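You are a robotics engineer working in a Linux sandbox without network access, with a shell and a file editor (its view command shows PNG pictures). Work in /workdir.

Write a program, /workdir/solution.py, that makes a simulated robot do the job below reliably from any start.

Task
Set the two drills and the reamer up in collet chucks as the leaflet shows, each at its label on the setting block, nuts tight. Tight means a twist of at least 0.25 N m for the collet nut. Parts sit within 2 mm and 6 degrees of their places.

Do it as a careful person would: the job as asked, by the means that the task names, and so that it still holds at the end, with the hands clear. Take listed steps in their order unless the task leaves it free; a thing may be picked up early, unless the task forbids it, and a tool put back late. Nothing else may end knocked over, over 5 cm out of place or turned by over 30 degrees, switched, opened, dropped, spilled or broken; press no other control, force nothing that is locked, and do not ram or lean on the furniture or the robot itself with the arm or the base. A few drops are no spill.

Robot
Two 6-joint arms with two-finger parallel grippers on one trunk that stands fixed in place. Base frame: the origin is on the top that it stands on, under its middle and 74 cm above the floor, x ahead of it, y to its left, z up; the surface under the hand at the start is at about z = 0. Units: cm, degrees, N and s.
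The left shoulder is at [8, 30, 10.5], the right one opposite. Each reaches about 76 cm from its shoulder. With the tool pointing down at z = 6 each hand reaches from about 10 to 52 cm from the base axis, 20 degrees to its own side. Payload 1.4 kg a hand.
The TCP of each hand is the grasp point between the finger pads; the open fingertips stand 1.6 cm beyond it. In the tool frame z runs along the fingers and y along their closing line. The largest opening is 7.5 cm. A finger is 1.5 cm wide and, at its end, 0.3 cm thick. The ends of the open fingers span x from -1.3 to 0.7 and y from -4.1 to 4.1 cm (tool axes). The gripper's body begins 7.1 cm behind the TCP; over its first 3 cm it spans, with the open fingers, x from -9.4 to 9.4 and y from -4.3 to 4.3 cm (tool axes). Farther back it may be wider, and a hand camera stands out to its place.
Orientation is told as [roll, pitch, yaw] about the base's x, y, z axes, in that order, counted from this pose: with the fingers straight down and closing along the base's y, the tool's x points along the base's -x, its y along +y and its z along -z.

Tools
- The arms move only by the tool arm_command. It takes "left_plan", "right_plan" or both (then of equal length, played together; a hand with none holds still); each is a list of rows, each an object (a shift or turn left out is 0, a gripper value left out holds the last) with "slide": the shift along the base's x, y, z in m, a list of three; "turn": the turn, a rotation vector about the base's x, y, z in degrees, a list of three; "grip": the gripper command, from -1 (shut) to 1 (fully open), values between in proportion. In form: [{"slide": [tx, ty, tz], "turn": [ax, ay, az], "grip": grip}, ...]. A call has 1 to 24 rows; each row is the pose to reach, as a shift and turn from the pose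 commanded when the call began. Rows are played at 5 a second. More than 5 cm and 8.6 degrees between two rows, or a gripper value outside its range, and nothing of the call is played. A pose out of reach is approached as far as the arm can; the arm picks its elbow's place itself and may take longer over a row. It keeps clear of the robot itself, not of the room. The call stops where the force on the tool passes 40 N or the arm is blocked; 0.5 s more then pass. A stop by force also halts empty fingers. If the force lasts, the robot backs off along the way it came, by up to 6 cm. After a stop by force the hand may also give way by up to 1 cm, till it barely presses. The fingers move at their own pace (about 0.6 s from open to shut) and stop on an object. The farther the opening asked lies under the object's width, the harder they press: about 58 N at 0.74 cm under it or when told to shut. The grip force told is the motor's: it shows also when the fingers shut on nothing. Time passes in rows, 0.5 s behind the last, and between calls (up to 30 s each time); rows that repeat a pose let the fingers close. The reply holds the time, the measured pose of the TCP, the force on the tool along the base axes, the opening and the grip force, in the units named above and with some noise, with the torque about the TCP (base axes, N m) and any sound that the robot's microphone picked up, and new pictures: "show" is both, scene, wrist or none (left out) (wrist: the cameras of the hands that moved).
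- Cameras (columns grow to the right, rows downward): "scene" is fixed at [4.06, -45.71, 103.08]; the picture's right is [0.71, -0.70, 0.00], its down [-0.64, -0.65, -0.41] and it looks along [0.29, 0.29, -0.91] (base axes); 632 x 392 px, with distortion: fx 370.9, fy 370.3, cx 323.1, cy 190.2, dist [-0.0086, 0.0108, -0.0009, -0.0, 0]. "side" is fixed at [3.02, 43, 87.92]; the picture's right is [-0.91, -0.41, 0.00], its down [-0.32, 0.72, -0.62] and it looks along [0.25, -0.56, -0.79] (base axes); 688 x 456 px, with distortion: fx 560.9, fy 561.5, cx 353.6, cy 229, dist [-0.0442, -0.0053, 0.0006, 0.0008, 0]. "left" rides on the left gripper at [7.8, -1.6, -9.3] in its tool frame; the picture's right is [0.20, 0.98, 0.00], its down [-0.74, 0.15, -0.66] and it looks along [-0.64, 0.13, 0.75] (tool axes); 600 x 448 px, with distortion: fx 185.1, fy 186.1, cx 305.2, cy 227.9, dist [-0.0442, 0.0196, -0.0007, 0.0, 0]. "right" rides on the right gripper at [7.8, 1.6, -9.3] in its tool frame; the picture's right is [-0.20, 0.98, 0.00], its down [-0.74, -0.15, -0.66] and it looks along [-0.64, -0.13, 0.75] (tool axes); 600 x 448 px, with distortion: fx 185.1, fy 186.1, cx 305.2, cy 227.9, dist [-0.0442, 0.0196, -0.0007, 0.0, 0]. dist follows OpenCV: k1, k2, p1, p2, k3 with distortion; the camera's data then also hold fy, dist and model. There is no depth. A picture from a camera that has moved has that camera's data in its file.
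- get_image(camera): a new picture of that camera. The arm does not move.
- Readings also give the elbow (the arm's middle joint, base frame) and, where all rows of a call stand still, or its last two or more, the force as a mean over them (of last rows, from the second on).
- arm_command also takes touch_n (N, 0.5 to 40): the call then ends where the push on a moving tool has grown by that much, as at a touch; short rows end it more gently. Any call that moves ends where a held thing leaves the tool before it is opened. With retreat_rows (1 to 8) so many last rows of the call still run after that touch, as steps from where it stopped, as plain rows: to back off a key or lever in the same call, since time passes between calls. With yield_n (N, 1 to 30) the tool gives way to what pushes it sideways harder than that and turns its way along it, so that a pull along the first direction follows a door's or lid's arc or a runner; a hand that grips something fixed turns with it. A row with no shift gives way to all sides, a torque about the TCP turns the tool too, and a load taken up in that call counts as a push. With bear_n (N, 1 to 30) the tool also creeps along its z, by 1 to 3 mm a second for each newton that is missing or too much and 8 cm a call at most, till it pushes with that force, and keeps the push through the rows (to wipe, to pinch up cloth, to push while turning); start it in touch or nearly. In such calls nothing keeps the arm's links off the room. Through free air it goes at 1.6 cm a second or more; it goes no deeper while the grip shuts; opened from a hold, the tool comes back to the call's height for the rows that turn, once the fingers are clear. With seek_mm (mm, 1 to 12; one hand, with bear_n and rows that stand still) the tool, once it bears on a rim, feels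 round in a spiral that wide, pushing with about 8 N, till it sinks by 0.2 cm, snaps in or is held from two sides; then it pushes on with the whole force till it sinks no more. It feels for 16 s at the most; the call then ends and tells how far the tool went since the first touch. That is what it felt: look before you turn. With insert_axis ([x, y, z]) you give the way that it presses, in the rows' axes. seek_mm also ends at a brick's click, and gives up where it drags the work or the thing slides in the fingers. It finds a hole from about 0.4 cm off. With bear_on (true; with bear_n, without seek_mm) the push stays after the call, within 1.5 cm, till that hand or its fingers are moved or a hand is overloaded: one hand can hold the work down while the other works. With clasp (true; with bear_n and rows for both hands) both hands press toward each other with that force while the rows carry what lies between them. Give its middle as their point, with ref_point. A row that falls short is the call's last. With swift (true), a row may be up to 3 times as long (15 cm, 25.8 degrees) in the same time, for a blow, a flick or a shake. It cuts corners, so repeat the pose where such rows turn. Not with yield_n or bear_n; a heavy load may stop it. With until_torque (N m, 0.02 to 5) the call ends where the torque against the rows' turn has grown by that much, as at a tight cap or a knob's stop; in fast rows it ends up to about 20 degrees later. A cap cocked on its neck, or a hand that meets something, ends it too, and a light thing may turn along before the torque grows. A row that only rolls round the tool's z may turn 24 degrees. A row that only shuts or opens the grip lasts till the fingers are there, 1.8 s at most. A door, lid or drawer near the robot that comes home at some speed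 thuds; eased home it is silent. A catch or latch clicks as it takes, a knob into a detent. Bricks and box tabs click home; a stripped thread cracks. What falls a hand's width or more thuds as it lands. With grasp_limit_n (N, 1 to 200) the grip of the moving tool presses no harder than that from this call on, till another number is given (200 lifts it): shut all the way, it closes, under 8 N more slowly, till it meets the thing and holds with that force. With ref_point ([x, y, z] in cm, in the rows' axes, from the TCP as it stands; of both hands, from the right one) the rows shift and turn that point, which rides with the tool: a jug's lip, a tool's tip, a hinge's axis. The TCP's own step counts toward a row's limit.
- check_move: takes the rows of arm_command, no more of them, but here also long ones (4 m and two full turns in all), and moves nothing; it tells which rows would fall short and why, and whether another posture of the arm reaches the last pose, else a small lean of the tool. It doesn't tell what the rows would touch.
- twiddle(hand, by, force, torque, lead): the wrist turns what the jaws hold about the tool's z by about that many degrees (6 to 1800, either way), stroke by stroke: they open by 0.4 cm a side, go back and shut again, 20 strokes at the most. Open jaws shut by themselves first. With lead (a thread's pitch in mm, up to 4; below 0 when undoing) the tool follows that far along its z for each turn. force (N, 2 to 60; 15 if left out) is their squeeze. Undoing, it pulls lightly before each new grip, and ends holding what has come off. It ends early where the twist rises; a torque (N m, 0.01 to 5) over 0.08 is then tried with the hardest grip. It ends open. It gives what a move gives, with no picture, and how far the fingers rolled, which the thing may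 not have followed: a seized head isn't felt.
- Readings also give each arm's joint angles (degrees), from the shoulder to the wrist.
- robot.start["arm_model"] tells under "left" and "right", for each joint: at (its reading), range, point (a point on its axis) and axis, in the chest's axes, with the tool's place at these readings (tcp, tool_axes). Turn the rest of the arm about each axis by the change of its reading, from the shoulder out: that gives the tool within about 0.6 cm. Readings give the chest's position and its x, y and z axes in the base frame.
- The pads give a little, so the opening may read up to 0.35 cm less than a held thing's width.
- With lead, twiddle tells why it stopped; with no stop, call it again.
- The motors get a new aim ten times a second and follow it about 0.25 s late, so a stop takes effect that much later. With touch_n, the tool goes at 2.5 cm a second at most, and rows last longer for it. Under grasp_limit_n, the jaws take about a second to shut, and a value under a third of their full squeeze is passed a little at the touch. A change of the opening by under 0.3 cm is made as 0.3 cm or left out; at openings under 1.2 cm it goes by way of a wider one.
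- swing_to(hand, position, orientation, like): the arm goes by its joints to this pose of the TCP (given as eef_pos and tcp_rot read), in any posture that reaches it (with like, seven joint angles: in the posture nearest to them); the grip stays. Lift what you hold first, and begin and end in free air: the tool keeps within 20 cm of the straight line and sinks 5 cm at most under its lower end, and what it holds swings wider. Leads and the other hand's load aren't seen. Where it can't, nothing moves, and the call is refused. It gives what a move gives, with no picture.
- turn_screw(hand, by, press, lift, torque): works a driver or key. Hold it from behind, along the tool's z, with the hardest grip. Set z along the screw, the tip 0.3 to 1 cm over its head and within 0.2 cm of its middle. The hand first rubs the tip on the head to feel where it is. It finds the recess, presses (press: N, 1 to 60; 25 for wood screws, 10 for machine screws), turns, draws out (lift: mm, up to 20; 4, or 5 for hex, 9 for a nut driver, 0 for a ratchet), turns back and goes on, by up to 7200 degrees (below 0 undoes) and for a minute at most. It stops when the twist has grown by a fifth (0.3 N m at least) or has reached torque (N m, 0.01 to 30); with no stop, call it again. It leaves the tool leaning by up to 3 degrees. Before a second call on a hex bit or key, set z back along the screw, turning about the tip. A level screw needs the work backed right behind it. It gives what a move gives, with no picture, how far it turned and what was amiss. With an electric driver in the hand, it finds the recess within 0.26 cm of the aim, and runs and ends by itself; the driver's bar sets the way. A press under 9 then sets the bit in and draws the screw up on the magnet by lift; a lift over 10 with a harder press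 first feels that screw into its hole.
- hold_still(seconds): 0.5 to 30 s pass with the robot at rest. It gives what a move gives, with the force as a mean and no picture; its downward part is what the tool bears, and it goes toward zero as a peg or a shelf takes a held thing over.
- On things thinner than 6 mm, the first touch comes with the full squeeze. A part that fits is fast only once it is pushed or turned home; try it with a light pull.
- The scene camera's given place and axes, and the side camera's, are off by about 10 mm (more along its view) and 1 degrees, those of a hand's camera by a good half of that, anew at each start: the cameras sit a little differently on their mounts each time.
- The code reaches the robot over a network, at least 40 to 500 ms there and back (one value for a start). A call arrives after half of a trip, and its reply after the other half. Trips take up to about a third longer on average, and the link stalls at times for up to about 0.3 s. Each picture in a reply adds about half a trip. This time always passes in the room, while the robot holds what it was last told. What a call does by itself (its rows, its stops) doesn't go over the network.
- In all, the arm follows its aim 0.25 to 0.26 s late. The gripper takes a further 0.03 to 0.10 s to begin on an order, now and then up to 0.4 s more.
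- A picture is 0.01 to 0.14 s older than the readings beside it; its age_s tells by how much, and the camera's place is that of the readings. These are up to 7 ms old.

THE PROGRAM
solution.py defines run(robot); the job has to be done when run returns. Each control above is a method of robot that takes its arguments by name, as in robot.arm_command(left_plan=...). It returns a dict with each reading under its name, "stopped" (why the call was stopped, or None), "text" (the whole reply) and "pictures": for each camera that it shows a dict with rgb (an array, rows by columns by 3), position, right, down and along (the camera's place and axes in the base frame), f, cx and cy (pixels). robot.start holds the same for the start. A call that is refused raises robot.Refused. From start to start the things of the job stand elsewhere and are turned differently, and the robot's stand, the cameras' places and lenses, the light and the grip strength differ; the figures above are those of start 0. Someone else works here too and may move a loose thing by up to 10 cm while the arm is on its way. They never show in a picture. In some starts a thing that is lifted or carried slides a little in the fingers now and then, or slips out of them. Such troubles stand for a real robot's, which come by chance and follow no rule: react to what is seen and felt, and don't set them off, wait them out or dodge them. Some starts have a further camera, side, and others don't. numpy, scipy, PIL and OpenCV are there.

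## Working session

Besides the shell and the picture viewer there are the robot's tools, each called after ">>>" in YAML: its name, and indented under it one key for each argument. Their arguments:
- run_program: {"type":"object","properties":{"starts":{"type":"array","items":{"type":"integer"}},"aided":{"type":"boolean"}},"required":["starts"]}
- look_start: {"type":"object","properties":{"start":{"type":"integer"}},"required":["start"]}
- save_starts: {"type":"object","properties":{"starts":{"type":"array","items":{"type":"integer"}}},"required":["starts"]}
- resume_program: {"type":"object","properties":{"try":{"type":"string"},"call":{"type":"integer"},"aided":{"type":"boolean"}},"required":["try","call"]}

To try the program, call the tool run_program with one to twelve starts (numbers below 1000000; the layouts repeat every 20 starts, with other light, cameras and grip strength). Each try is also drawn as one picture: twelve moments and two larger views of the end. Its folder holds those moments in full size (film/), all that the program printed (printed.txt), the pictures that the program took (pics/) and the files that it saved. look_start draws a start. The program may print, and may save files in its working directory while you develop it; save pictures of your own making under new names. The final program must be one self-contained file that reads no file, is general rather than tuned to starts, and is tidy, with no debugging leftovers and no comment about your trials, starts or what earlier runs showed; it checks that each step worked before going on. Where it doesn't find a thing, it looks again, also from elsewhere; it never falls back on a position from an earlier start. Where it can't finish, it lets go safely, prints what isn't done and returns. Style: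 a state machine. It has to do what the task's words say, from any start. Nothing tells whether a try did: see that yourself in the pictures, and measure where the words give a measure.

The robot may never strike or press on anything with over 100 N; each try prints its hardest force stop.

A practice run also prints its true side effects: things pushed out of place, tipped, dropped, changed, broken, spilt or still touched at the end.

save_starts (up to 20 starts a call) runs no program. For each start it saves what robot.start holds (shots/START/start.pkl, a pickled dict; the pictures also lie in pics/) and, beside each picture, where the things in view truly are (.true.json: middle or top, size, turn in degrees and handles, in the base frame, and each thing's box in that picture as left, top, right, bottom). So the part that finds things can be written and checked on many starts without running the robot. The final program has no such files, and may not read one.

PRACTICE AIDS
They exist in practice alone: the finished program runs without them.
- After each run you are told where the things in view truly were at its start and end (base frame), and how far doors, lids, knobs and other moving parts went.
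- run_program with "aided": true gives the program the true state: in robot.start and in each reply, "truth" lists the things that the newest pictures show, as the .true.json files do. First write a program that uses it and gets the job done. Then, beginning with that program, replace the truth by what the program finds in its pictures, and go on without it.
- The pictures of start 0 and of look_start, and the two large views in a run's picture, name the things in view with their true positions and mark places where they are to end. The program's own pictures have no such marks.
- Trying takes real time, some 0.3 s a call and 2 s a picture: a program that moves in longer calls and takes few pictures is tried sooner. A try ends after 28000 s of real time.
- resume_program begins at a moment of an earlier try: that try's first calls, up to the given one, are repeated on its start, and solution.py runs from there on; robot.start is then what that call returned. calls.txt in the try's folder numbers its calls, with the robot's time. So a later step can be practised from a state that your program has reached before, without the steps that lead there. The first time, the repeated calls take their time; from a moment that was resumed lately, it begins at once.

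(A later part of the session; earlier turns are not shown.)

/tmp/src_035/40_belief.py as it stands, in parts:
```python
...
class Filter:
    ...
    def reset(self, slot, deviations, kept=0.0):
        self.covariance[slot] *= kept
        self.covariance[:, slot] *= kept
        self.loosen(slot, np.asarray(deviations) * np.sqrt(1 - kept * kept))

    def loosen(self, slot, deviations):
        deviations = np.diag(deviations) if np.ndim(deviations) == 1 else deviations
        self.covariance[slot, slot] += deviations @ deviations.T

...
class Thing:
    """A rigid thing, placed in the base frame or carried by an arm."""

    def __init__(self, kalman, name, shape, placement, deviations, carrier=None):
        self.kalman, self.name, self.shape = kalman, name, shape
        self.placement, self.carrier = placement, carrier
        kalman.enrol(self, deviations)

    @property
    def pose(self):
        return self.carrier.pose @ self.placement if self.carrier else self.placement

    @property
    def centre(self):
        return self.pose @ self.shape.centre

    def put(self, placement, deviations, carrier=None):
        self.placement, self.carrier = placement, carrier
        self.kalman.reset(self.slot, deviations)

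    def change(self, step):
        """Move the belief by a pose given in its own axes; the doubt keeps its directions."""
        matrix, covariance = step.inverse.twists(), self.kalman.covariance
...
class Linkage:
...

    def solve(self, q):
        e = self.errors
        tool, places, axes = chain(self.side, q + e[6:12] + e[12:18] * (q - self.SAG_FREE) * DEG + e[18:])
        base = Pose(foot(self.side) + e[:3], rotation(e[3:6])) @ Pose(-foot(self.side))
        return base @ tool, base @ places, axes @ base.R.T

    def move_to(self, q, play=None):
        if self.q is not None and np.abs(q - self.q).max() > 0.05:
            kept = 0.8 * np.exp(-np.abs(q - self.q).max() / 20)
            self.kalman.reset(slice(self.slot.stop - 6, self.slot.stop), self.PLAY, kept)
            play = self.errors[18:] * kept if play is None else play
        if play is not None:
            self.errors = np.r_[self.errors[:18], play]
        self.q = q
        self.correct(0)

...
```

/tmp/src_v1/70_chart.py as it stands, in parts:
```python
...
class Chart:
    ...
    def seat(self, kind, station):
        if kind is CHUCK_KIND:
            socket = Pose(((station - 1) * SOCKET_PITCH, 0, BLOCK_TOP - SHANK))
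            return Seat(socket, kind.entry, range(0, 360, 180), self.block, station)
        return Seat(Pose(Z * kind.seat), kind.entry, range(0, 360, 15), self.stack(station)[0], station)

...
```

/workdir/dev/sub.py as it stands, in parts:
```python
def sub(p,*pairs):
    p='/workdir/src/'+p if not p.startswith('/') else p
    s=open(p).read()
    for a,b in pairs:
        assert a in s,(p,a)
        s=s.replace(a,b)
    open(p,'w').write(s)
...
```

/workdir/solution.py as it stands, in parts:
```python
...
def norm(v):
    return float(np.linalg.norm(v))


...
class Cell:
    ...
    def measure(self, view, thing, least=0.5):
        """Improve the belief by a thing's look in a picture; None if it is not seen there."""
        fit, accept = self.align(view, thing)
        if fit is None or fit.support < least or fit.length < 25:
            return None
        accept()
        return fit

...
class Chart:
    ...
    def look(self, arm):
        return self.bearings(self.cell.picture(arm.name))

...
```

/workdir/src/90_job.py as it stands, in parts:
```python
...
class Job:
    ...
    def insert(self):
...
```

```bash
cd /workdir && cat src/90_job.py
```

```text
# ---------------------------------------------------------------- the job, as a state machine

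class State(Enum):
    SURVEY = auto()      # look over the bench
    SEARCH = auto()      # find things in the pictures, or take one more
    INSPECT = auto()     # look closely where a part seems to be
    CHOOSE = auto()      # pick the next step of the leaflet
    PUSH = auto()        # shift a part that cannot be taken where it lies
    APPROACH = auto()    # go to a part and see that it is still there
    GRASP = auto()       # shut the fingers on it
    LIFT = auto()        # raise it and see that it has come along
    CARRY = auto()       # bring it over its seat
    INSERT = auto()      # line it up and lower it
    RELEASE = auto()     # let it go and see that it sits
    TIGHTEN = auto()     # screw a nut on
    RECOVER = auto()     # get clear after a setback
    FINISH = auto()      # tell what is not done and clear the hands


LOOKOUTS = {'right': (-55, -5, 40), 'left': (10, -30, -65)}
MOST_LOOKS, MOST_SETBACKS = 18, 20
GRIPPING, SLIDING, SLIPPING = (0.2, 0.08, 1), (0.12, 0.5, 2), (0.5, 1.0, 8)


class Job:
    """Each state is a method that does one step, checks it, and names the next state."""

    def __init__(self, robot):
        self.robot, self.cell = robot, Cell(robot)
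        self.chart = Chart(self.cell)
        self.planner, self.scout = Planner(self.chart), Scout(self.chart)
        self.move = self.lead = self.watcher = None
        self.setbacks = self.setbacks_in_hand = 0
        self.state = State.SURVEY

    def run(self):
        while self.state:
            self.step()

    def step(self):
        """Whatever goes wrong in a step leads to recovering, so that the job never ends with a part in the air."""
        try:
            self.state = getattr(self, self.state.name.lower())()
        except Exception as trouble:
            print(f'{self.state.name.lower()}: {trouble}')
            self.setbacks += 1
            self.state = None if self.state is State.FINISH else State.RECOVER

    def make_way(self, arm):
        self.watcher = None
        park(arm.other)

    def miss(self, part):
        """Give up the belief about where a part is, and have it searched for near its last place."""
        self.scout = Scout(self.chart, part.centre)
        self.chart.forget(part)
        self.cell.ghosts = [Ghost(part.shape, berth.pose()) for berth in self.chart.berths(part.kind)
                            if apart(berth.place, part.centre) < 3]

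    def lose(self, part, why):
        self.miss(part)
        raise Setback(f'the {part.name} {why}')

    # ------------------------------------------------------------ looking for things

    def survey(self):
        cell = self.cell
        for arm in cell.arms:
            self.scout.add(cell.picture(arm.name))
        for arm in (cell.right, cell.left):
            for heading in LOOKOUTS[arm.name]:
                opening = 7.5 if heading == LOOKOUTS[arm.name][0] else 0
                travel(arm, facing_out(arm.side, heading, 24, 21, 12), opening, show='wrist')
                self.scout.add(cell.picture(arm.name))
            park(arm)
        self.scout.compare(cell.overview())
        return State.SEARCH

    def peer_at(self, point, distance, views):
        """Add a picture of a point to some others, taken from elsewhere."""
        vantage = self.planner.vantage(point, distance, [view.eye for view in views])
        if vantage:
            arm, tool = vantage
            self.planner.shunned.append(tool)
            self.make_way(arm)
            travel(arm, tool, 7.5, show='wrist')
            views.append(self.cell.picture(arm.name))
            self.scout.add(views[-1])

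    def search(self):
        scout, chart = self.scout, self.chart
        scout.find_fixtures()
        self.lead = scout.find_parts() if chart.block else None
        if self.lead is not None and len(scout.refuted) < MOST_LOOKS:
            return State.INSPECT
        if not chart.missing or scout.looks >= MOST_LOOKS:
            scout.conclude()
            return State.CHOOSE if chart.block else State.FINISH
        self.peer_at(scout.next_spot(), 16, [])
        return State.SEARCH

    def inspect(self):
        scout, place, views, margin = self.scout, self.lead, [], -1
        for _ in range(2):
            for _ in range(2):
                self.peer_at(place, 9, views)
            if views:
                margin, part, guess = scout.examine(place, views)
            if not -0.3 < margin < 0.2:
                break
            place = guess @ part.shape.centre
        if margin > -scout.lenience:
            scout.accept(part, guess, views)
        else:
            scout.refuted.append((self.lead, margin))
        return State.SEARCH

    # ------------------------------------------------------------ moving a part

    def choose(self):
        chart = self.chart
        self.move, self.watcher, self.setbacks_in_hand, self.cell.ghosts = None, None, 0, []
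        if chart.slack_nuts:
            return State.TIGHTEN
        level = min(len(chart.stack(station)) for station in range(3))
        if level == len(STEPS):
            return State.FINISH
        kinds = [kind for kind in dict.fromkeys(STEPS[level]) if chart.seats(kind)]
        for kind in sorted(kinds, key=lambda kind: chart.seats(kind)[0].place[1]):
            self.move = self.planner.transfer(kind)
            if self.move:
                return State.APPROACH
        cramped = [part for part in chart.loose if part.kind in kinds]
        self.move = next(filter(None, (self.planner.push(part) for part in cramped if not part.carrier)), None)
        if self.move:
            return State.PUSH
        self.scout = Scout(chart)
        self.setbacks += 3
        if cramped:
            self.lose(cramped[0], 'cannot be taken as it seems to lie')
        raise Setback(f'no {kinds[0].name} has been found')

    def see_part(self):
        move = self.move
        if not self.chart.recognise(self.chart.look(move.arm), move.part, min(0.04 * self.setbacks, 0.16)):
            self.lose(move.part, 'is not where it was')

    def approach(self):
        move = self.move
        self.make_way(move.arm)
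        travel(move.arm, backed(move.taking(), STAND_OFF), move.hold.opening + 0.3, show='wrist')
        self.see_part()
        self.setbacks += 0.5 * move.outdated
        return State.CHOOSE if move.outdated and self.setbacks < MOST_SETBACKS else State.GRASP

    def close_in(self):
        arm, goal = self.move.arm, self.move.taking()
        for _ in range(3):
            arm.glide(goal, 0.6, touch_n=10)
            if arm.pose.gap(goal)[0] < 0.25:
                break
        if arm.pose.gap(goal)[0] > 0.45:
            raise Setback(f'the hand does not get to the {self.move.part.name}')

    def push(self):
        move, planned = self.move, self.move.taking()
        self.make_way(move.arm)
        travel(move.arm, backed(planned, STAND_OFF), 0, show='wrist')
        self.see_part()
        if planned.gap(move.taking())[0] > 1:
            raise Setback(f'the {move.part.name} lies otherwise than it seemed')
        self.close_in()
        move.arm.glide(move.taking().shifted(move.shift), 0.5, touch_n=8)
        self.lose(move.part, 'had to be pushed to where it can be taken')

    def grasp(self):
        move = self.move
        arm, part, hold = move.arm, move.part, move.hold
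        arm.glide(backed(move.taking(), 2.5), opening=hold.opening, show='wrist')
        self.see_part()
        if angle(move.planned.axis, part.pose.axis) > 15:
            raise Setback(f'the {part.name} lies otherwise than it seemed')
        self.close_in()
        arm.grip(0)
        if not hold.fits(arm.width):
            self.lose(part, 'is not between the fingers')
        held = arm.pose.inverse @ part.pose
        part.put(held.shifted(-Y * (held @ (Z * hold.height))[1]), np.zeros(6), arm.linkage)
        arm.held, part.hold = part, hold
        self.cell.kalman.loosen(part.slot, self.slide(*GRIPPING))
        return State.LIFT

    def lift(self):
        arm, part = self.move.arm, self.move.part
        taken, stood = arm.pose, part.pose
        height = self.planner.lift_for(part.kind, stood)
        retreat(arm, Z, height, 8, show='wrist')
        views, in_hole = self.see_seat(), part.shape in TOOLS and height > TOOL_HOLE_DEPTH
        if in_hole and self.setbacks < 4 and not drawn(views[0], part, stood @ (Z * TOOL_HOLE_DEPTH)):
            arm.glide(taken, 0.5, touch_n=6)
            arm.held = None
            self.chart.admit(part, stood)
            raise Setback(f'the {part.name} has slid through the fingers and stayed in its hole')
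        self.see_load(views)
        if Room(arm, alone=True).load_gap(part.shape, part.pose) < 0.6:
            retreat(arm, Z, 0, 4)
        return State.CARRY

    def slide(self, level, down, tilt):
        """How the part may have moved between the pads: by so many cm level and down, and so many degrees."""
        part = self.move.part
        R = part.placement.R
        spread = doubt(part.shape, R, 0, (0.6, tilt + 4 * self.move.droops, 0.6), 3, Z * part.hold.height)
        spread[:3, :3] = R.T @ np.diag((1, 0.2, 1)) @ self.move.arm.pose.R.T * (level, level, down)
        return spread

    def see_seat(self):
        """Pictures from the hand at work and from the one that looks on."""
        views = [self.chart.look(arm) for arm in (self.move.arm, self.watcher) if arm]
        for view, below in itertools.product(views, self.chart.stack(self.move.seat.station)):
            if norm(below.centre - view.eye) < 32:
                self.cell.measure(view, below, 0.45)
        return views

    def follow(self, views, least):
        """Whether all the pictures show the part where it is believed to be in the fingers."""
        return all([self.cell.measure(view, self.move.part, least) for view in views])

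    def see_load(self, views):
        """Measure how the part has moved in the fingers; of a thin tool only a view from the side tells that."""
        part, droops = self.move.part, self.move.droops
        thin = part.shape in TOOLS
        pivots = [Pose().turned(about(part.placement.R[1], degrees), Z * part.hold.height)
                  for degrees in (range(-30, 31, 10) if droops else (0,))]
        trials = ((SLIDING, 0.5), (SLIPPING, 0.45), (SLIDING, 0.3))[self.setbacks_in_hand > 0:]

        def seen(view):
            spins = part.spins if view is views[0] and self.state is not State.INSERT else [Pose()]
            steps = [pivot @ spin for pivot in pivots for spin in spins]
            return any(self.cell.track(view, part, self.slide(*way), least, steps) for way, least in trials)

        self.follow(views[:thin], 0.4)
        found = not views[thin:]
        for view in views[thin:]:
            found = (self.follow([view], 0.5) if found and part.shape in COLLETS else seen(view)) or found
        if not found:
            raise Setback(f'the {part.name} cannot be made out between the fingers')

    def watch(self):
        """Have the idle hand look on from the side."""
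        move = self.move
        tool = move.seat.carrier and not self.watcher and self.planner.outpost(move)
        if tool:
            with suppress(Setback):
                travel(move.arm.other, tool, 7.5)
                self.watcher = move.arm.other
                self.cell.kalman.loosen(move.part.slot, self.slide(*SLIDING))

    def carry(self):
        giving_up = self.setbacks_in_hand > 1 + (self.move.seat.carrier is not None)
        move = self.planner.destination(self.move, giving_up)
        if not move:
            raise Setback(f'the {self.move.part.name} cannot be set down as it is held')
        self.move = move
        self.make_way(move.arm)
        travel(move.arm, move.placing(move.seat.entry + 1.5), show='wrist')
        if move.part.shape in TOOLS or move.planned.axis[2] < 0.9:
            self.watch()
        self.see_load(self.see_seat())
        shifted = move.arm.pose.gap(move.placing(move.seat.entry + 1.5))[1] > 10
        self.setbacks_in_hand += 0.5 * shifted
        return State.CARRY if shifted and not giving_up else State.INSERT

    def lowest(self):
        """How far above its seat the part has to be let go, for the fingers to stay clear."""
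        move = self.move
        room = Room(move.arm, alone=True)
        return next((lift for lift in np.arange(0, move.seat.entry, 0.1)
                     if room.hand_gap(move.placing(lift), move.arm.width + 0.2) > 0.25), move.seat.entry - 1)

    def line_up(self):
        """Hover just above the seat until the pictures show the part in line with it."""
        move = self.move
        for lift in (0.8, 0.4, 0.3, 0.3, 0.3):
            if move.arm.pose.gap(move.placing(0))[1] > 20:
                raise Setback(f'the {move.part.name} has turned in the fingers')
            move.arm.glide(move.placing(move.seat.entry + lift), 0.6, show='wrist')
            views = self.see_seat()
            if not self.follow(views, 0.5):
                self.see_load(views)
            if lift < 0.5 and move.seat.misfit(move.part)[0] < 0.1:
                break
        if move.above > move.seat.entry + 2:
            raise Setback(f'the {move.part.name} cannot be brought to its seat')

    def depth(self):
        """By a new look: how far the part has gone into its seat; nothing if it is beside it."""
        move = self.move
        self.follow(self.see_seat(), 0.45)
        aside, above, _ = move.seat.misfit(move.part)
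        return move.seat.entry - above if aside < 0.65 else 0.0

    def deep_enough(self, depth):
        """Whether the part may be let go; all but a nut slide home from part of the way."""
        return depth > (self.move.seat.entry - self.lowest() - 0.6 if self.move.part.shape is NUT else 1.6)

    def lower(self):
        """Lower the part, with a halt where it should have entered; whether it is down."""
        move = self.move
        entry, lowest = move.seat.entry, self.lowest()
        lifts = [*np.arange(entry + 0.1, entry - 0.8, -0.2), *np.arange(entry - 1.1, lowest, -0.45)]
        lifts = [lift for lift in lifts if lift > lowest] + [lowest if lowest else -0.3]
        depth = entry - move.above
        for halt in (entry - 0.8, -1, -1, -1)[not self.watcher:]:
            goals = [move.placing(lift) for lift in lifts if halt < lift < move.above] or [move.arm.pose]
            move.arm.play(move.arm.postures(goals + goals[-1:]), touch_n=7, show='wrist')
            before, depth = depth, self.depth()
            if depth > entry - lowest - 0.35:
                return True
            if depth < max(before, 0) + 0.25:
                break
        return self.deep_enough(depth)

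    def seek(self, millimetres):
        """Feel round for the hole; whether the part went in."""
        move, arm = self.move, self.move.arm
        axis = arm.reading.R @ arm.pose.R.T @ -move.seat.pose().axis
        arm.play([arm.linkage.q] * 2, bear_n=6, seek_mm=millimetres, insert_axis=axis.tolist(), show='wrist')
        arm.aim = arm.reading
        return self.deep_enough(self.depth())

    def back_out(self):
        """Lift the part straight up until it is free, and see how the push has moved it in the fingers."""
        move = self.move
        lift = np.clip(move.seat.entry + 1 - move.above, 1, 9)
        retreat(move.arm, Z, lift, lift, show='wrist')
        self.watch()
        self.see_load(self.see_seat())

    def insert(self):
        move = self.move
        if not move.seat.carrier:
            move.arm.glide(move.placing(-0.4), 0.4, touch_n=6)
            return State.RELEASE
        for millimetres in (0, 0, 4, 0):
            self.line_up()
            if self.lower() or millimetres and self.seek(millimetres):
                return State.RELEASE
            self.back_out()
        raise Setback(f'the {move.part.name} does not go in')

    def see_seated(self):
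        """Whether the hand that has let the part go sees it near its seat, and then the one that looks on."""
        arm, part = self.move.arm, self.move.part
        leeway = doubt(part.shape, part.placement.R, (0.15, 0.15, 0.5), 3)
        spins = part.spins[:None if self.move.seat.station is None else 1]
        fits = [self.cell.track(self.chart.look(arm), part, leeway, 0.35, spins)]
        if self.watcher:
            with suppress(Setback):
                park(arm)
            fits.append(self.cell.track(self.chart.look(self.watcher), part, leeway, 0.35, spins))
        return all(fits) and (part.shape not in TOOLS or np.mean([fit.support for fit in fits]) > STANDING_TOOL)

    def release(self):
        move, chart = self.move, self.chart
        arm, part, seat = move.arm, move.part, move.seat
        arm.held = None
        if seat.carrier:
            chart.settle(part, seat)
            part.station = None
        else:
            chart.admit(part, seat.settled @ Pose(R=about(Z, move.spin)))
        arm.grip(move.hold.opening)
        withdraw(arm, 3.5, show='wrist')
        if not seat.carrier:
            self.see_part()
        elif not (self.see_seated() and chart.seated(part)):
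            self.lose(part, 'does not sit in its place')
        if part.station is None:
            self.setbacks += 1
            self.planner.shunned.append(arm.pose)
        else:
            self.setbacks, self.planner.shunned, chart.overviews = 0, [], chart.overviews[-1:]
        return State.CHOOSE if self.setbacks <= MOST_SETBACKS else State.FINISH

    # ------------------------------------------------------------ tightening

    def tighten(self):
        nut = self.chart.slack_nuts[0]
        stroke = self.planner.stroke(nut)
        if not stroke:
            raise Setback('neither arm can turn the nut')
        arm, ready = stroke.arm, backed(stroke.tool(stroke.middle), STROKE_STAND_OFF)
        self.make_way(arm)
        self.planner.shunned.append(ready)
        travel(arm, ready, STROKE_OPENING + 0.6, show='wrist')
        self.cell.measure(self.chart.look(arm), nut.carrier, 0.4)
        arm.glide(stroke.tool(stroke.middle), 1.0, opening=STROKE_OPENING)
        stroke.screw_on()
        if nut.turned < FULL_TURN / 2:
            stroke.screw_off()
            stroke.screw_on()
        arm.grip(STROKE_OPENING + 0.6)
        withdraw(arm, 3.5, show='wrist')
        if not nut.tight:
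            nut.station, nut.turned = None, 0.0
            raise Setback('the nut does not take the thread')
        return State.CHOOSE

    # ------------------------------------------------------------ when something goes wrong

    def recover(self):
        move, cell = self.move, self.cell
        if self.setbacks > MOST_SETBACKS + 4:
            return State.FINISH
        if move and move.arm.held and move.hold.fits(move.arm.width):
            return self.recover_in_hand()
        self.move = None
        if move and move.arm.held:
            self.miss(move.part)
            move.arm.held = None
        elif move:
            self.planner.shunned.append(move.taking())
        if move and move.part in self.chart.missing:
            cell.take(self.robot.hold_still(seconds=2))
            self.scout.add(cell.picture(move.arm.name))
        for arm in cell.arms:
            if arm.pose.p[2] < 14 or Room(arm, alone=True).gap(arm.linkage.q, arm.width) < 1:
                arm.grip(min(arm.width + 1.2, 7.5))
                withdraw(arm, 5)
        if self.setbacks > MOST_SETBACKS:
            return State.FINISH
        if not self.chart.missing:
            return State.CHOOSE
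        for arm in cell.arms:
            park(arm)
        self.scout.compare(cell.overview())
        return State.SEARCH

    def recover_in_hand(self):
        """Lift the part clear, to try another way to a seat or to put it down."""
        move = self.move
        self.setbacks_in_hand += 1
        self.planner.shunned.append(move.placing(0))
        if self.setbacks_in_hand < 5:
            tight = Room(move.arm, alone=True).gap(move.arm.linkage.q, move.arm.width) < 0.5
            lift = np.clip(move.seat.entry + 1 - move.above, 2.5, 9 if tight else 2.5)
            retreat(move.arm, Z, lift, lift)
        return State.CARRY

    def finish(self):
        for station, colour in enumerate(('red', 'blue', 'yellow')):
            stack = self.chart.stack(station)
            undone = [f'no {step[station].name} is set in' for step in STEPS[len(stack):]]
            if undone or not stack[-1].tight:
                print(f'Not done at the {colour} label:', ', '.join(undone) or 'the nut is not tight')
        for arm in self.cell.arms:
            with suppress(Setback, self.robot.Refused):
                if arm.held:
                    arm.held, height = None, (arm.held.pose @ arm.held.shape.corners)[:, 2].min()
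                    arm.glide(arm.pose.shifted(-Z * height), 0.5, touch_n=6)
                    arm.grip(min(arm.width + 2, 7.5))
                    withdraw(arm, 5)
                park(arm)


def run(robot):
    Job(robot).run()
```

```bash
cd /workdir && cat dev/build.sh dev/sum.sh; diff -r /tmp/src_034 src; grep -n "def stack" -A12 src/70_chart.py
```

```text
#!/bin/bash
# build.sh job.py ['python line' ...] -> solution.py with recorder ; build.sh final -> clean
cd /workdir
if [ "$1" = final ]; then cat src/*.py > solution.py; else cat src/*.py dev/rec.py dev/$1 > solution.py; shift; for l in "$@"; do echo "$l" >> solution.py; done; fi
python3 -m py_compile solution.py
#!/bin/bash
# sum.sh RUNNO : irregular events
for d in /workdir/runs/$1*; do echo == $(basename $d); grep '!!\|!seek\|!back\|!other\|!drop\|END\|Error'"${X:+\\|$X}" $d/notes.txt | sed -e 's/  */ /g' -e 's/true-est/T/' -e 's/\[ /[/g' -e 's/ \]/]/g' -e 's/has slipped out of the fingers/SLIP/'| cut -c1-${W:-110}; done
diff -r /tmp/src_034/50_cell.py src/50_cell.py
6a7,13
> @dataclass
> class Ghost:
>     """Room that the arms keep free because a lost part may be standing there."""
>     shape: Shape
>     pose: Pose
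> 
> 
117c124
<         self.robot, self.kalman, self.things = robot, Filter(), []
---
>         self.robot, self.kalman, self.things, self.ghosts = robot, Filter(), [], []
diff -r /tmp/src_034/60_paths.py src/60_paths.py
31c31
<         things = [thing for thing in arm.cell.things if thing not in but and thing is not arm.held]
---
>         things = [thing for thing in arm.cell.things if thing not in but and thing is not arm.held] + arm.cell.ghosts
diff -r /tmp/src_034/80_plans.py src/80_plans.py
391c391,392
<         others = [part.centre - point for part in self.chart.parts if part.station is not None and part not in own]
---
>         others = [part.centre - point for part in self.chart.parts
>                   if part not in own and (part.station is not None or part.shape in TOOLS)]
diff -r /tmp/src_034/90_job.py src/90_job.py
56a57,58
>         self.cell.ghosts = [Ghost(part.shape, berth.pose()) for berth in self.chart.berths(part.kind)
>                             if apart(berth.place, part.centre) < 3]
120c122
<         self.move, self.watcher, self.setbacks_in_hand = None, None, 0
---
>         self.move, self.watcher, self.setbacks_in_hand, self.cell.ghosts = None, None, 0, []
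77:    def stack(self, station):
78-        """The parts set in at a label, from the chuck upward."""
79-        return [part for part in self.parts if part.station == station and station is not None]
80-
81-    def seats(self, kind):
82-        """The empty seats that are ready for a part of this kind."""
83-        seats = []
84-        for station in range(3):
85-            stack = self.stack(station)
86-            if self.block and len(stack) < len(STEPS) and STEPS[len(stack)][station] is kind:
87-                socket = Pose(((station - 1) * SOCKET_PITCH, 0, BLOCK_TOP - SHANK))
88-                seats.append(Seat(Pose(Z * kind.seat), kind.entry, carrier=stack[0], station=station) if stack else
89-                             Seat(socket, kind.entry, (0, 180), self.block, station))
```

```bash
cd /workdir && python3 - <<'E'
import sys
sys.path.insert(0,'dev')
from sub import sub
sub('90_job.py',('''        views = [self.chart.look(arm) for arm in (self.move.arm, self.watcher) if arm]
        for view, below in itertools.product(views, self.chart.stack(self.move.seat.station)):
            if norm(below.centre - view.eye) < 32:
                self.cell.measure(view, below, 0.45)
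        return views
''','''        views = [self.chart.look(arm) for arm in (self.move.arm, self.watcher) if arm]
        stack = self.chart.stack(self.move.seat.station)
        if self.watcher:
            self.watcher.linkage.slacken(2.5)
        for view, parts in zip(views, (stack, stack[::-1])):
            for below in parts:
                if norm(below.centre - view.eye) < 32:
                    self.cell.measure(view, below, 0.45)
        return views
'''))
sub('40_belief.py',('''    def move_to(self, q, play=None):
        if self.q is not None and np.abs(q - self.q).max() > 0.05:
            kept = 0.8 * np.exp(-np.abs(q - self.q).max() / 20)
            self.kalman.reset(slice(self.slot.stop - 6, self.slot.stop), self.PLAY, kept)
''','''    def slacken(self, times):
        """Allow for more play, so that the next picture tells how things lie to each other more than where."""
        self.kalman.loosen(self.play_slot, self.PLAY * times)

    def move_to(self, q, play=None):
        if self.q is not None and np.abs(q - self.q).max() > 0.05:
            kept = 0.8 * np.exp(-np.abs(q - self.q).max() / 20)
            self.kalman.reset(self.play_slot, self.PLAY, kept)
'''),('''    def solve(self, q):
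        e = self.errors
''','''    @property
    def play_slot(self):
        return slice(self.slot.stop - len(self.PLAY), self.slot.stop)

    def solve(self, q):
        e = self.errors
'''))
E
grep -n itertools src/*.py | head; awk 'length>120' src/*.py | wc -l
rm -rf /tmp/src_036; cp -r src /tmp/src_036
dev/build.sh job.py "LIMIT=lambda job: last()['time']>3000 or job.setbacks>=10" "DROP=0.15" "LATE=0.06" "SEED=7"; tail -5 solution.py
```

```text
src/10_geometry.py:7:import itertools
src/10_geometry.py:148:        return cls(list(itertools.product(xs, ys, zs)))
src/80_plans.py:27:        for azimuth, pitch in itertools.product(first + np.arange(0, 360, 15), (90, -90) if hold.roll else PITCHES):
src/80_plans.py:262:        for lean, spot, heading in itertools.product(leans, spots, range(0, 360, 45)):
src/80_plans.py:310:        angles = itertools.product((0, 90, -90), range(0, 360, 30), (0, 20, 35, 50, 60, -25))
src/80_plans.py:322:        for room, tool, heading in itertools.product(rooms, tools, bearing(pose.axis) + np.arange(0, 360, 30)):
src/80_plans.py:340:        for seat in itertools.chain(seats, self.rests(part, (0, 15, 30, 45, 60, 90))):
src/80_plans.py:377:            for azimuth, pitch, more in itertools.product(range(0, 360, 20), (0, 15, 30, 45, 60), (0, 4, 10, 20)):
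src/80_plans.py:402:        for azimuth, pitch, distance in itertools.product(range(0, 360, 15), (35, 45, 55, 62), (11, 14, 18, 24)):
0
Job.step=_stepping
LIMIT=lambda job: last()['time']>3000 or job.setbacks>=10
DROP=0.15
LATE=0.06
SEED=7
```

```bash
cd /workdir && diff -r /tmp/src_035 src; diff -r /tmp/src_036 src && echo "src == src_036"; tail -5 solution.py; ls runs | sed 's/_start.*//' | sort -u | tail -3
```

```text
diff -r /tmp/src_035/40_belief.py src/40_belief.py
117a118,121
>     @property
>     def play_slot(self):
>         return slice(self.slot.stop - len(self.PLAY), self.slot.stop)
> 
123a128,131
>     def slacken(self, times):
>         """Allow for more play, so that the next picture tells how things lie to each other more than where."""
>         self.kalman.loosen(self.play_slot, self.PLAY * times)
> 
127c135
<             self.kalman.reset(slice(self.slot.stop - 6, self.slot.stop), self.PLAY, kept)
---
>             self.kalman.reset(self.play_slot, self.PLAY, kept)
diff -r /tmp/src_035/90_job.py src/90_job.py
220,222c220,226
<         for view, below in itertools.product(views, self.chart.stack(self.move.seat.station)):
<             if norm(below.centre - view.eye) < 32:
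<                 self.cell.measure(view, below, 0.45)
---
>         stack = self.chart.stack(self.move.seat.station)
>         if self.watcher:
>             self.watcher.linkage.slacken(2.5)
>         for view, parts in zip(views, (stack, stack[::-1])):
>             for below in parts:
>                 if norm(below.centre - view.eye) < 32:
>                     self.cell.measure(view, below, 0.45)
src == src_036
Job.step=_stepping
LIMIT=lambda job: last()['time']>3000 or job.setbacks>=10
DROP=0.15
LATE=0.06
SEED=7
033
034
035
```

```bash
cd /workdir && dev/build.sh job.py "LIMIT=lambda job: last()['time']>3000 or job.setbacks>=10" && grep -n "^DROP\|^LATE\|^SEED" solution.py; tail -3 solution.py
```

```text
3057:DROP=LATE=0; SEED=0; _J=[None]; _rng=[None]; _dropped=[]
    _J[0]=s; _step(s)
Job.step=_stepping
LIMIT=lambda job: last()['time']>3000 or job.setbacks>=10
```

>>> run_program:
  starts: [402,322,413,407,410,415]
  aided: true

```text
start 402: the program ran to its end; ended at 846 s after 303 calls; force stops 0; side effects: none; picture: runs/036_start402/film.png
truly, at the start (base frame, cm): collet chuck middle [32.3, 14.4, 4.5], turned -1.0 degrees; large collet middle [55.5, -52.0, 1.8], turned 28.0 degrees; spot drill middle [71.7, -26.0, 5.7], turned -32.0 degrees; collet chuck middle [24.5, 4.5, 5.1], turned -39.0 degrees; small collet middle [58.0, -39.8, 1.8], turned -7.0 degrees; twist drill middle [61.2, -19.5, 5.7], turned -32.0 degrees; collet chuck middle [37.1, 7.5, 4.5], turned -135.0 degrees; medium collet middle [51.7, -46.5, 1.8], turned -126.0 degrees; reamer middle [66.4, -22.7, 5.7], turned -32.0 degrees; collet nut middle [9.8, 14.1, 1.3], turned 23.0 degrees; collet nut middle [17.3, -14.4, 1.3], turned -158.0 degrees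; collet nut middle [20.6, -4.9, 1.3], turned -159.0 degrees; safety goggles middle [27.6, 41.7, 3.7], turned -25.0 degrees; drill stand middle [64.9, -25.3, 1.7], turned -32.0 degrees; chuck stand middle [24.5, 4.5, 2.3], turned -39.0 degrees; leaflet middle [65.1, 3.9, 13.3], turned -46.0 degrees
truly, at the end (base frame, cm): collet chuck middle [41.8, -19.1, 5.3], turned -45.0 degrees; large collet middle [35.7, -13.1, 9.2], turned 83.0 degrees; spot drill middle [35.7, -13.1, 11.7], turned -18.0 degrees; collet chuck middle [47.8, -25.1, 5.3], turned -47.0 degrees; small collet middle [41.8, -19.1, 9.2], turned 9.0 degrees; twist drill middle [41.8, -19.1, 11.7], turned -14.0 degrees; collet chuck middle [35.7, -13.1, 5.3], turned 133.0 degrees; medium collet middle [47.8, -25.1, 9.2], turned -107.0 degrees; reamer middle [47.8, -25.1, 11.7], turned -71.0 degrees; collet nut middle [41.8, -19.1, 10.0], turned -91.0 degrees; collet nut middle [35.7, -13.1, 10.0], turned -164.0 degrees; collet nut middle [47.8, -25.1, 10.0], turned 118.0 degrees; safety goggles middle [27.6, 41.7, 3.7], turned -25.0 degrees

start 322: the program ran to its end; ended at 295 s after 116 calls; force stops 0; side effects: none; picture: runs/036_start322/film.png
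truly, at the start (base frame, cm): collet chuck middle [32.3, 14.4, 4.5], turned -1.0 degrees; large collet middle [55.5, -52.0, 1.8], turned 28.0 degrees; spot drill middle [71.7, -26.0, 5.7], turned -32.0 degrees; collet chuck middle [24.5, 4.5, 5.1], turned -39.0 degrees; small collet middle [58.0, -39.8, 1.8], turned -7.0 degrees; twist drill middle [61.2, -19.5, 5.7], turned -32.0 degrees; collet chuck middle [37.1, 7.5, 4.5], turned -135.0 degrees; medium collet middle [51.7, -46.5, 1.8], turned -126.0 degrees; reamer middle [66.4, -22.7, 5.7], turned -32.0 degrees; collet nut middle [9.8, 14.1, 1.3], turned 23.0 degrees; collet nut middle [17.3, -14.4, 1.3], turned -158.0 degrees; collet nut middle [20.6, -4.9, 1.3], turned -159.0 degrees; safety goggles middle [27.6, 41.7, 3.7], turned -25.0 degrees; drill stand middle [64.9, -25.3, 1.7], turned -32.0 degrees; chuck stand middle [24.5, 4.5, 2.3], turned -39.0 degrees; leaflet middle [65.1, 3.9, 13.3], turned -46.0 degrees
truly, at the end (base frame, cm): collet chuck middle [24.9, 22.6, 2.1], turned 82.0 degrees; large collet middle [55.5, -52.0, 1.8], turned 28.0 degrees; spot drill middle [71.7, -26.0, 5.7], turned -32.0 degrees; collet chuck middle [47.7, -25.1, 5.3], turned -45.0 degrees; small collet middle [58.0, -39.8, 1.8], turned -7.0 degrees; twist drill middle [61.2, -19.5, 5.7], turned -32.0 degrees; collet chuck middle [37.1, 7.5, 4.5], turned -135.0 degrees; medium collet middle [51.7, -46.5, 1.8], turned -126.0 degrees; reamer middle [66.4, -22.7, 5.7], turned -32.0 degrees; collet nut middle [9.8, 14.1, 1.3], turned 23.0 degrees; collet nut middle [17.3, -14.4, 1.3], turned -158.0 degrees; collet nut middle [20.6, -4.9, 1.3], turned -159.0 degrees; safety goggles middle [27.6, 41.7, 3.7], turned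 -25.0 degrees; chuck stand middle [23.7, 3.7, 2.3], turned -36.0 degrees
lift: the chuck has slipped out of the fingers
grasp: the hand does not get to the chuck
carry: the chuck has slipped out of the fingers
grasp: the hand does not get to the chuck
grasp: the hand does not get to the chuck
grasp: the hand does not get to the chuck
grasp: the hand does not get to the chuck
grasp: the hand does not get to the chuck
grasp: the hand does not get to the chuck
grasp: the hand does not get to the chuck

start 413: the program ran to its end; ended at 988 s after 338 calls; force stops 0; side effects: none; picture: runs/036_start413/film.png
truly, at the start (base frame, cm): collet chuck middle [53.8, 11.2, 2.1], turned 90.0 degrees; large collet middle [35.7, -44.9, 2.2], turned -112.0 degrees; spot drill middle [38.9, -53.0, 5.7], turned -112.0 degrees; collet chuck middle [35.6, 5.6, 5.0], turned -96.0 degrees; small collet middle [24.6, -50.4, 1.8], turned 42.0 degrees; twist drill middle [43.6, -41.5, 5.7], turned -112.0 degrees; collet chuck middle [39.5, -3.7, 5.1], turned -96.0 degrees; medium collet middle [19.4, -47.4, 1.8], turned -124.0 degrees; reamer middle [41.2, -47.2, 5.7], turned -112.0 degrees; collet nut middle [20.2, 24.1, 1.3], turned -101.0 degrees; collet nut middle [27.0, 22.1, 1.3], turned 32.0 degrees; collet nut middle [21.9, 10.4, 1.3], turned -166.0 degrees; drill stand middle [38.4, -46.1, 1.7], turned -112.0 degrees; safety goggles middle [64.0, 35.0, 3.7], turned -70.0 degrees; chuck stand middle [40.3, 4.0, 2.3], turned -96.0 degrees; notebook middle [61.0, -68.0, 0.7], turned -102.0 degrees
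truly, at the end (base frame, cm): collet chuck middle [31.0, -9.5, 5.3], turned 88.0 degrees; large collet middle [31.0, -9.4, 9.2], turned -43.0 degrees; spot drill middle [31.0, -9.4, 11.7], turned -48.0 degrees; collet chuck middle [31.0, -18.0, 5.3], turned -92.0 degrees; small collet middle [31.0, -18.0, 9.2], turned 108.0 degrees; twist drill middle [31.0, -18.0, 11.7], turned -73.0 degrees; collet chuck middle [31.0, -26.5, 5.3], turned -92.0 degrees; medium collet middle [31.0, -26.5, 9.2], turned -61.0 degrees; reamer middle [31.0, -26.5, 11.7], turned -80.0 degrees; collet nut middle [31.0, -18.0, 10.0], turned -180.0 degrees; collet nut middle [31.0, -9.5, 10.0], turned -3.0 degrees; collet nut middle [31.0, -26.5, 10.0], turned 106.0 degrees; drill stand middle [38.4, -46.1, 1.7], turned -112.0 degrees

start 407: the program ran to its end; ended at 979 s after 318 calls; force stops 0; side effects: none; picture: runs/036_start407/film.png
truly, at the start (base frame, cm): collet chuck middle [38.6, 19.9, 4.5], turned -51.0 degrees; large collet middle [18.0, -56.3, 1.8], turned 56.0 degrees; spot drill middle [44.4, -55.1, 5.7], turned -79.0 degrees; collet chuck middle [32.7, 6.9, 2.4], turned -116.0 degrees; small collet middle [38.6, -65.3, 1.8], turned -10.0 degrees; twist drill middle [42.2, -42.9, 5.7], turned -79.0 degrees; collet chuck middle [40.0, -6.8, 5.1], turned -113.0 degrees; medium collet middle [26.0, -42.3, 1.8], turned 179.0 degrees; reamer middle [43.3, -49.0, 5.7], turned -79.0 degrees; collet nut middle [24.1, 11.2, 1.3], turned -118.0 degrees; collet nut middle [15.9, 0.2, 1.3], turned 42.0 degrees; collet nut middle [28.1, -6.1, 1.3], turned 97.0 degrees; drill stand middle [40.3, -49.6, 1.7], turned -79.0 degrees; safety goggles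 middle [64.0, 25.0, 3.7], turned -70.0 degrees; chuck stand middle [43.0, 0.3, 2.3], turned -113.0 degrees; leaflet middle [62.0, -35.5, 13.3], turned -94.0 degrees
truly, at the end (base frame, cm): collet chuck middle [31.0, -19.5, 5.3], turned -92.0 degrees; large collet middle [31.0, -19.5, 9.2], turned 139.0 degrees; spot drill middle [31.0, -19.5, 11.7], turned -22.0 degrees; collet chuck middle [31.0, -36.5, 5.3], turned 88.0 degrees; small collet middle [31.0, -28.1, 9.2], turned 41.0 degrees; twist drill middle [31.0, -28.1, 11.7], turned -74.0 degrees; collet chuck middle [31.0, -28.0, 5.3], turned -92.0 degrees; medium collet middle [31.0, -36.5, 9.2], turned 106.0 degrees; reamer middle [31.0, -36.5, 11.7], turned -81.0 degrees; collet nut middle [31.0, -19.5, 10.0], turned -176.0 degrees; collet nut middle [31.0, -36.5, 10.0], turned -45.0 degrees; collet nut middle [31.0, -28.0, 10.0], turned 37.0 degrees; drill stand middle [40.3, -49.6, 1.7], turned -79.0 degrees

start 410: the program ran to its end; ended at 958 s after 316 calls; force stops 0; side effects: none; picture: runs/036_start410/film.png
truly, at the start (base frame, cm): collet chuck middle [47.8, 14.6, 4.5], turned -59.0 degrees; large collet middle [30.9, -43.8, 1.8], turned 23.0 degrees; spot drill middle [38.6, -52.4, 5.7], turned -104.0 degrees; collet chuck middle [39.0, 12.0, 5.1], turned -90.0 degrees; small collet middle [25.6, -47.6, 1.8], turned 14.0 degrees; twist drill middle [41.8, -40.4, 5.7], turned -104.0 degrees; collet chuck middle [41.2, -5.6, 4.5], turned 50.0 degrees; medium collet middle [23.3, -40.3, 1.8], turned 94.0 degrees; reamer middle [40.2, -46.4, 5.7], turned -104.0 degrees; collet nut middle [14.7, 23.7, 1.3], turned 142.0 degrees; collet nut middle [23.6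, 3.6, 1.3], turned 82.0 degrees; collet nut middle [21.2, -3.9, 1.3], turned 50.0 degrees; drill stand middle [37.3, -45.6, 1.7], turned -104.0 degrees; chuck stand middle [39.0, 12.0, 2.3], turned -90.0 degrees; safety goggles middle [64.0, 35.0, 3.7], turned -70.0 degrees; leaflet middle [61.8, -20.0, 13.3], turned -94.0 degrees
truly, at the end (base frame, cm): collet chuck middle [31.0, -18.0, 5.3], turned -92.0 degrees; large collet middle [31.0, -9.5, 9.2], turned 70.0 degrees; spot drill middle [31.0, -9.5, 11.7], turned -39.0 degrees; collet chuck middle [31.0, -9.5, 5.3], turned -92.0 degrees; small collet middle [31.0, -18.0, 9.2], turned 88.0 degrees; twist drill middle [31.0, -18.0, 11.7], turned -65.0 degrees; collet chuck middle [31.0, -26.5, 5.3], turned 88.0 degrees; medium collet middle [31.0, -26.5, 9.2], turned 133.0 degrees; reamer middle [31.0, -26.5, 11.7], turned -75.0 degrees; collet nut middle [31.0, -9.5, 10.0], turned 22.0 degrees; collet nut middle [31.0, -26.5, 10.0], turned -25.0 degrees; collet nut middle [31.0, -18.0, 10.0], turned 37.0 degrees; drill stand middle [37.3, -45.7, 1.7], turned -105.0 degrees
approach: the nut is not where it was

start 415: the program ran to its end; ended at 1231 s after 397 calls; force stops 0; side effects: none; picture: runs/036_start415/film.png
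truly, at the start (base frame, cm): collet chuck middle [26.6, 30.9, 4.5], turned 26.0 degrees; large collet middle [19.9, -43.9, 1.8], turned -131.0 degrees; spot drill middle [44.9, -50.7, 5.7], turned -81.0 degrees; collet chuck middle [52.2, 9.1, 2.4], turned 76.0 degrees; small collet middle [26.8, -53.7, 1.8], turned 107.0 degrees; twist drill middle [43.0, -38.4, 5.7], turned -81.0 degrees; collet chuck middle [37.8, -1.0, 5.0], turned 22.0 degrees; medium collet middle [20.2, -34.5, 1.8], turned 126.0 degrees; reamer middle [43.9, -44.5, 5.7], turned -81.0 degrees; collet nut middle [19.0, 24.0, 1.3], turned 10.0 degrees; collet nut middle [15.9, 4.4, 1.3], turned -139.0 degrees; collet nut middle [19.4, -5.7, 1.3], turned -90.0 degrees; drill stand middle [41.0, -45.0, 1.7], turned -81.0 degrees; chuck stand middle [42.3, 10.6, 2.3], turned -102.0 degrees; safety goggles middle [64.0, 35.0, 3.7], turned -70.0 degrees; leaflet middle [65.7, -11.1, 13.3], turned -93.0 degrees
truly, at the end (base frame, cm): collet chuck middle [31.0, -9.5, 5.3], turned 88.0 degrees; large collet middle [31.0, -9.5, 9.2], turned -22.0 degrees; spot drill middle [31.0, -9.5, 11.7], turned -17.0 degrees; collet chuck middle [31.0, -18.0, 5.3], turned -92.0 degrees; small collet middle [31.0, -18.0, 9.2], turned -95.0 degrees; twist drill middle [31.0, -18.0, 11.7], turned -47.0 degrees; collet chuck middle [31.0, -26.5, 5.3], turned -92.0 degrees; medium collet middle [31.0, -26.5, 9.2], turned -170.0 degrees; reamer middle [31.0, -26.5, 11.7], turned -61.0 degrees; collet nut middle [31.0, -9.5, 10.0], turned -25.0 degrees; collet nut middle [31.0, -26.5, 10.0], turned 127.0 degrees; collet nut middle [31.0, -18.0, 10.0], turned -168.0 degrees; drill stand middle [41.0, -45.1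, 1.7], turned -81.0 degrees
carry: the chuck has slipped out of the fingers
carry: the small collet has slipped out of the fingers
```

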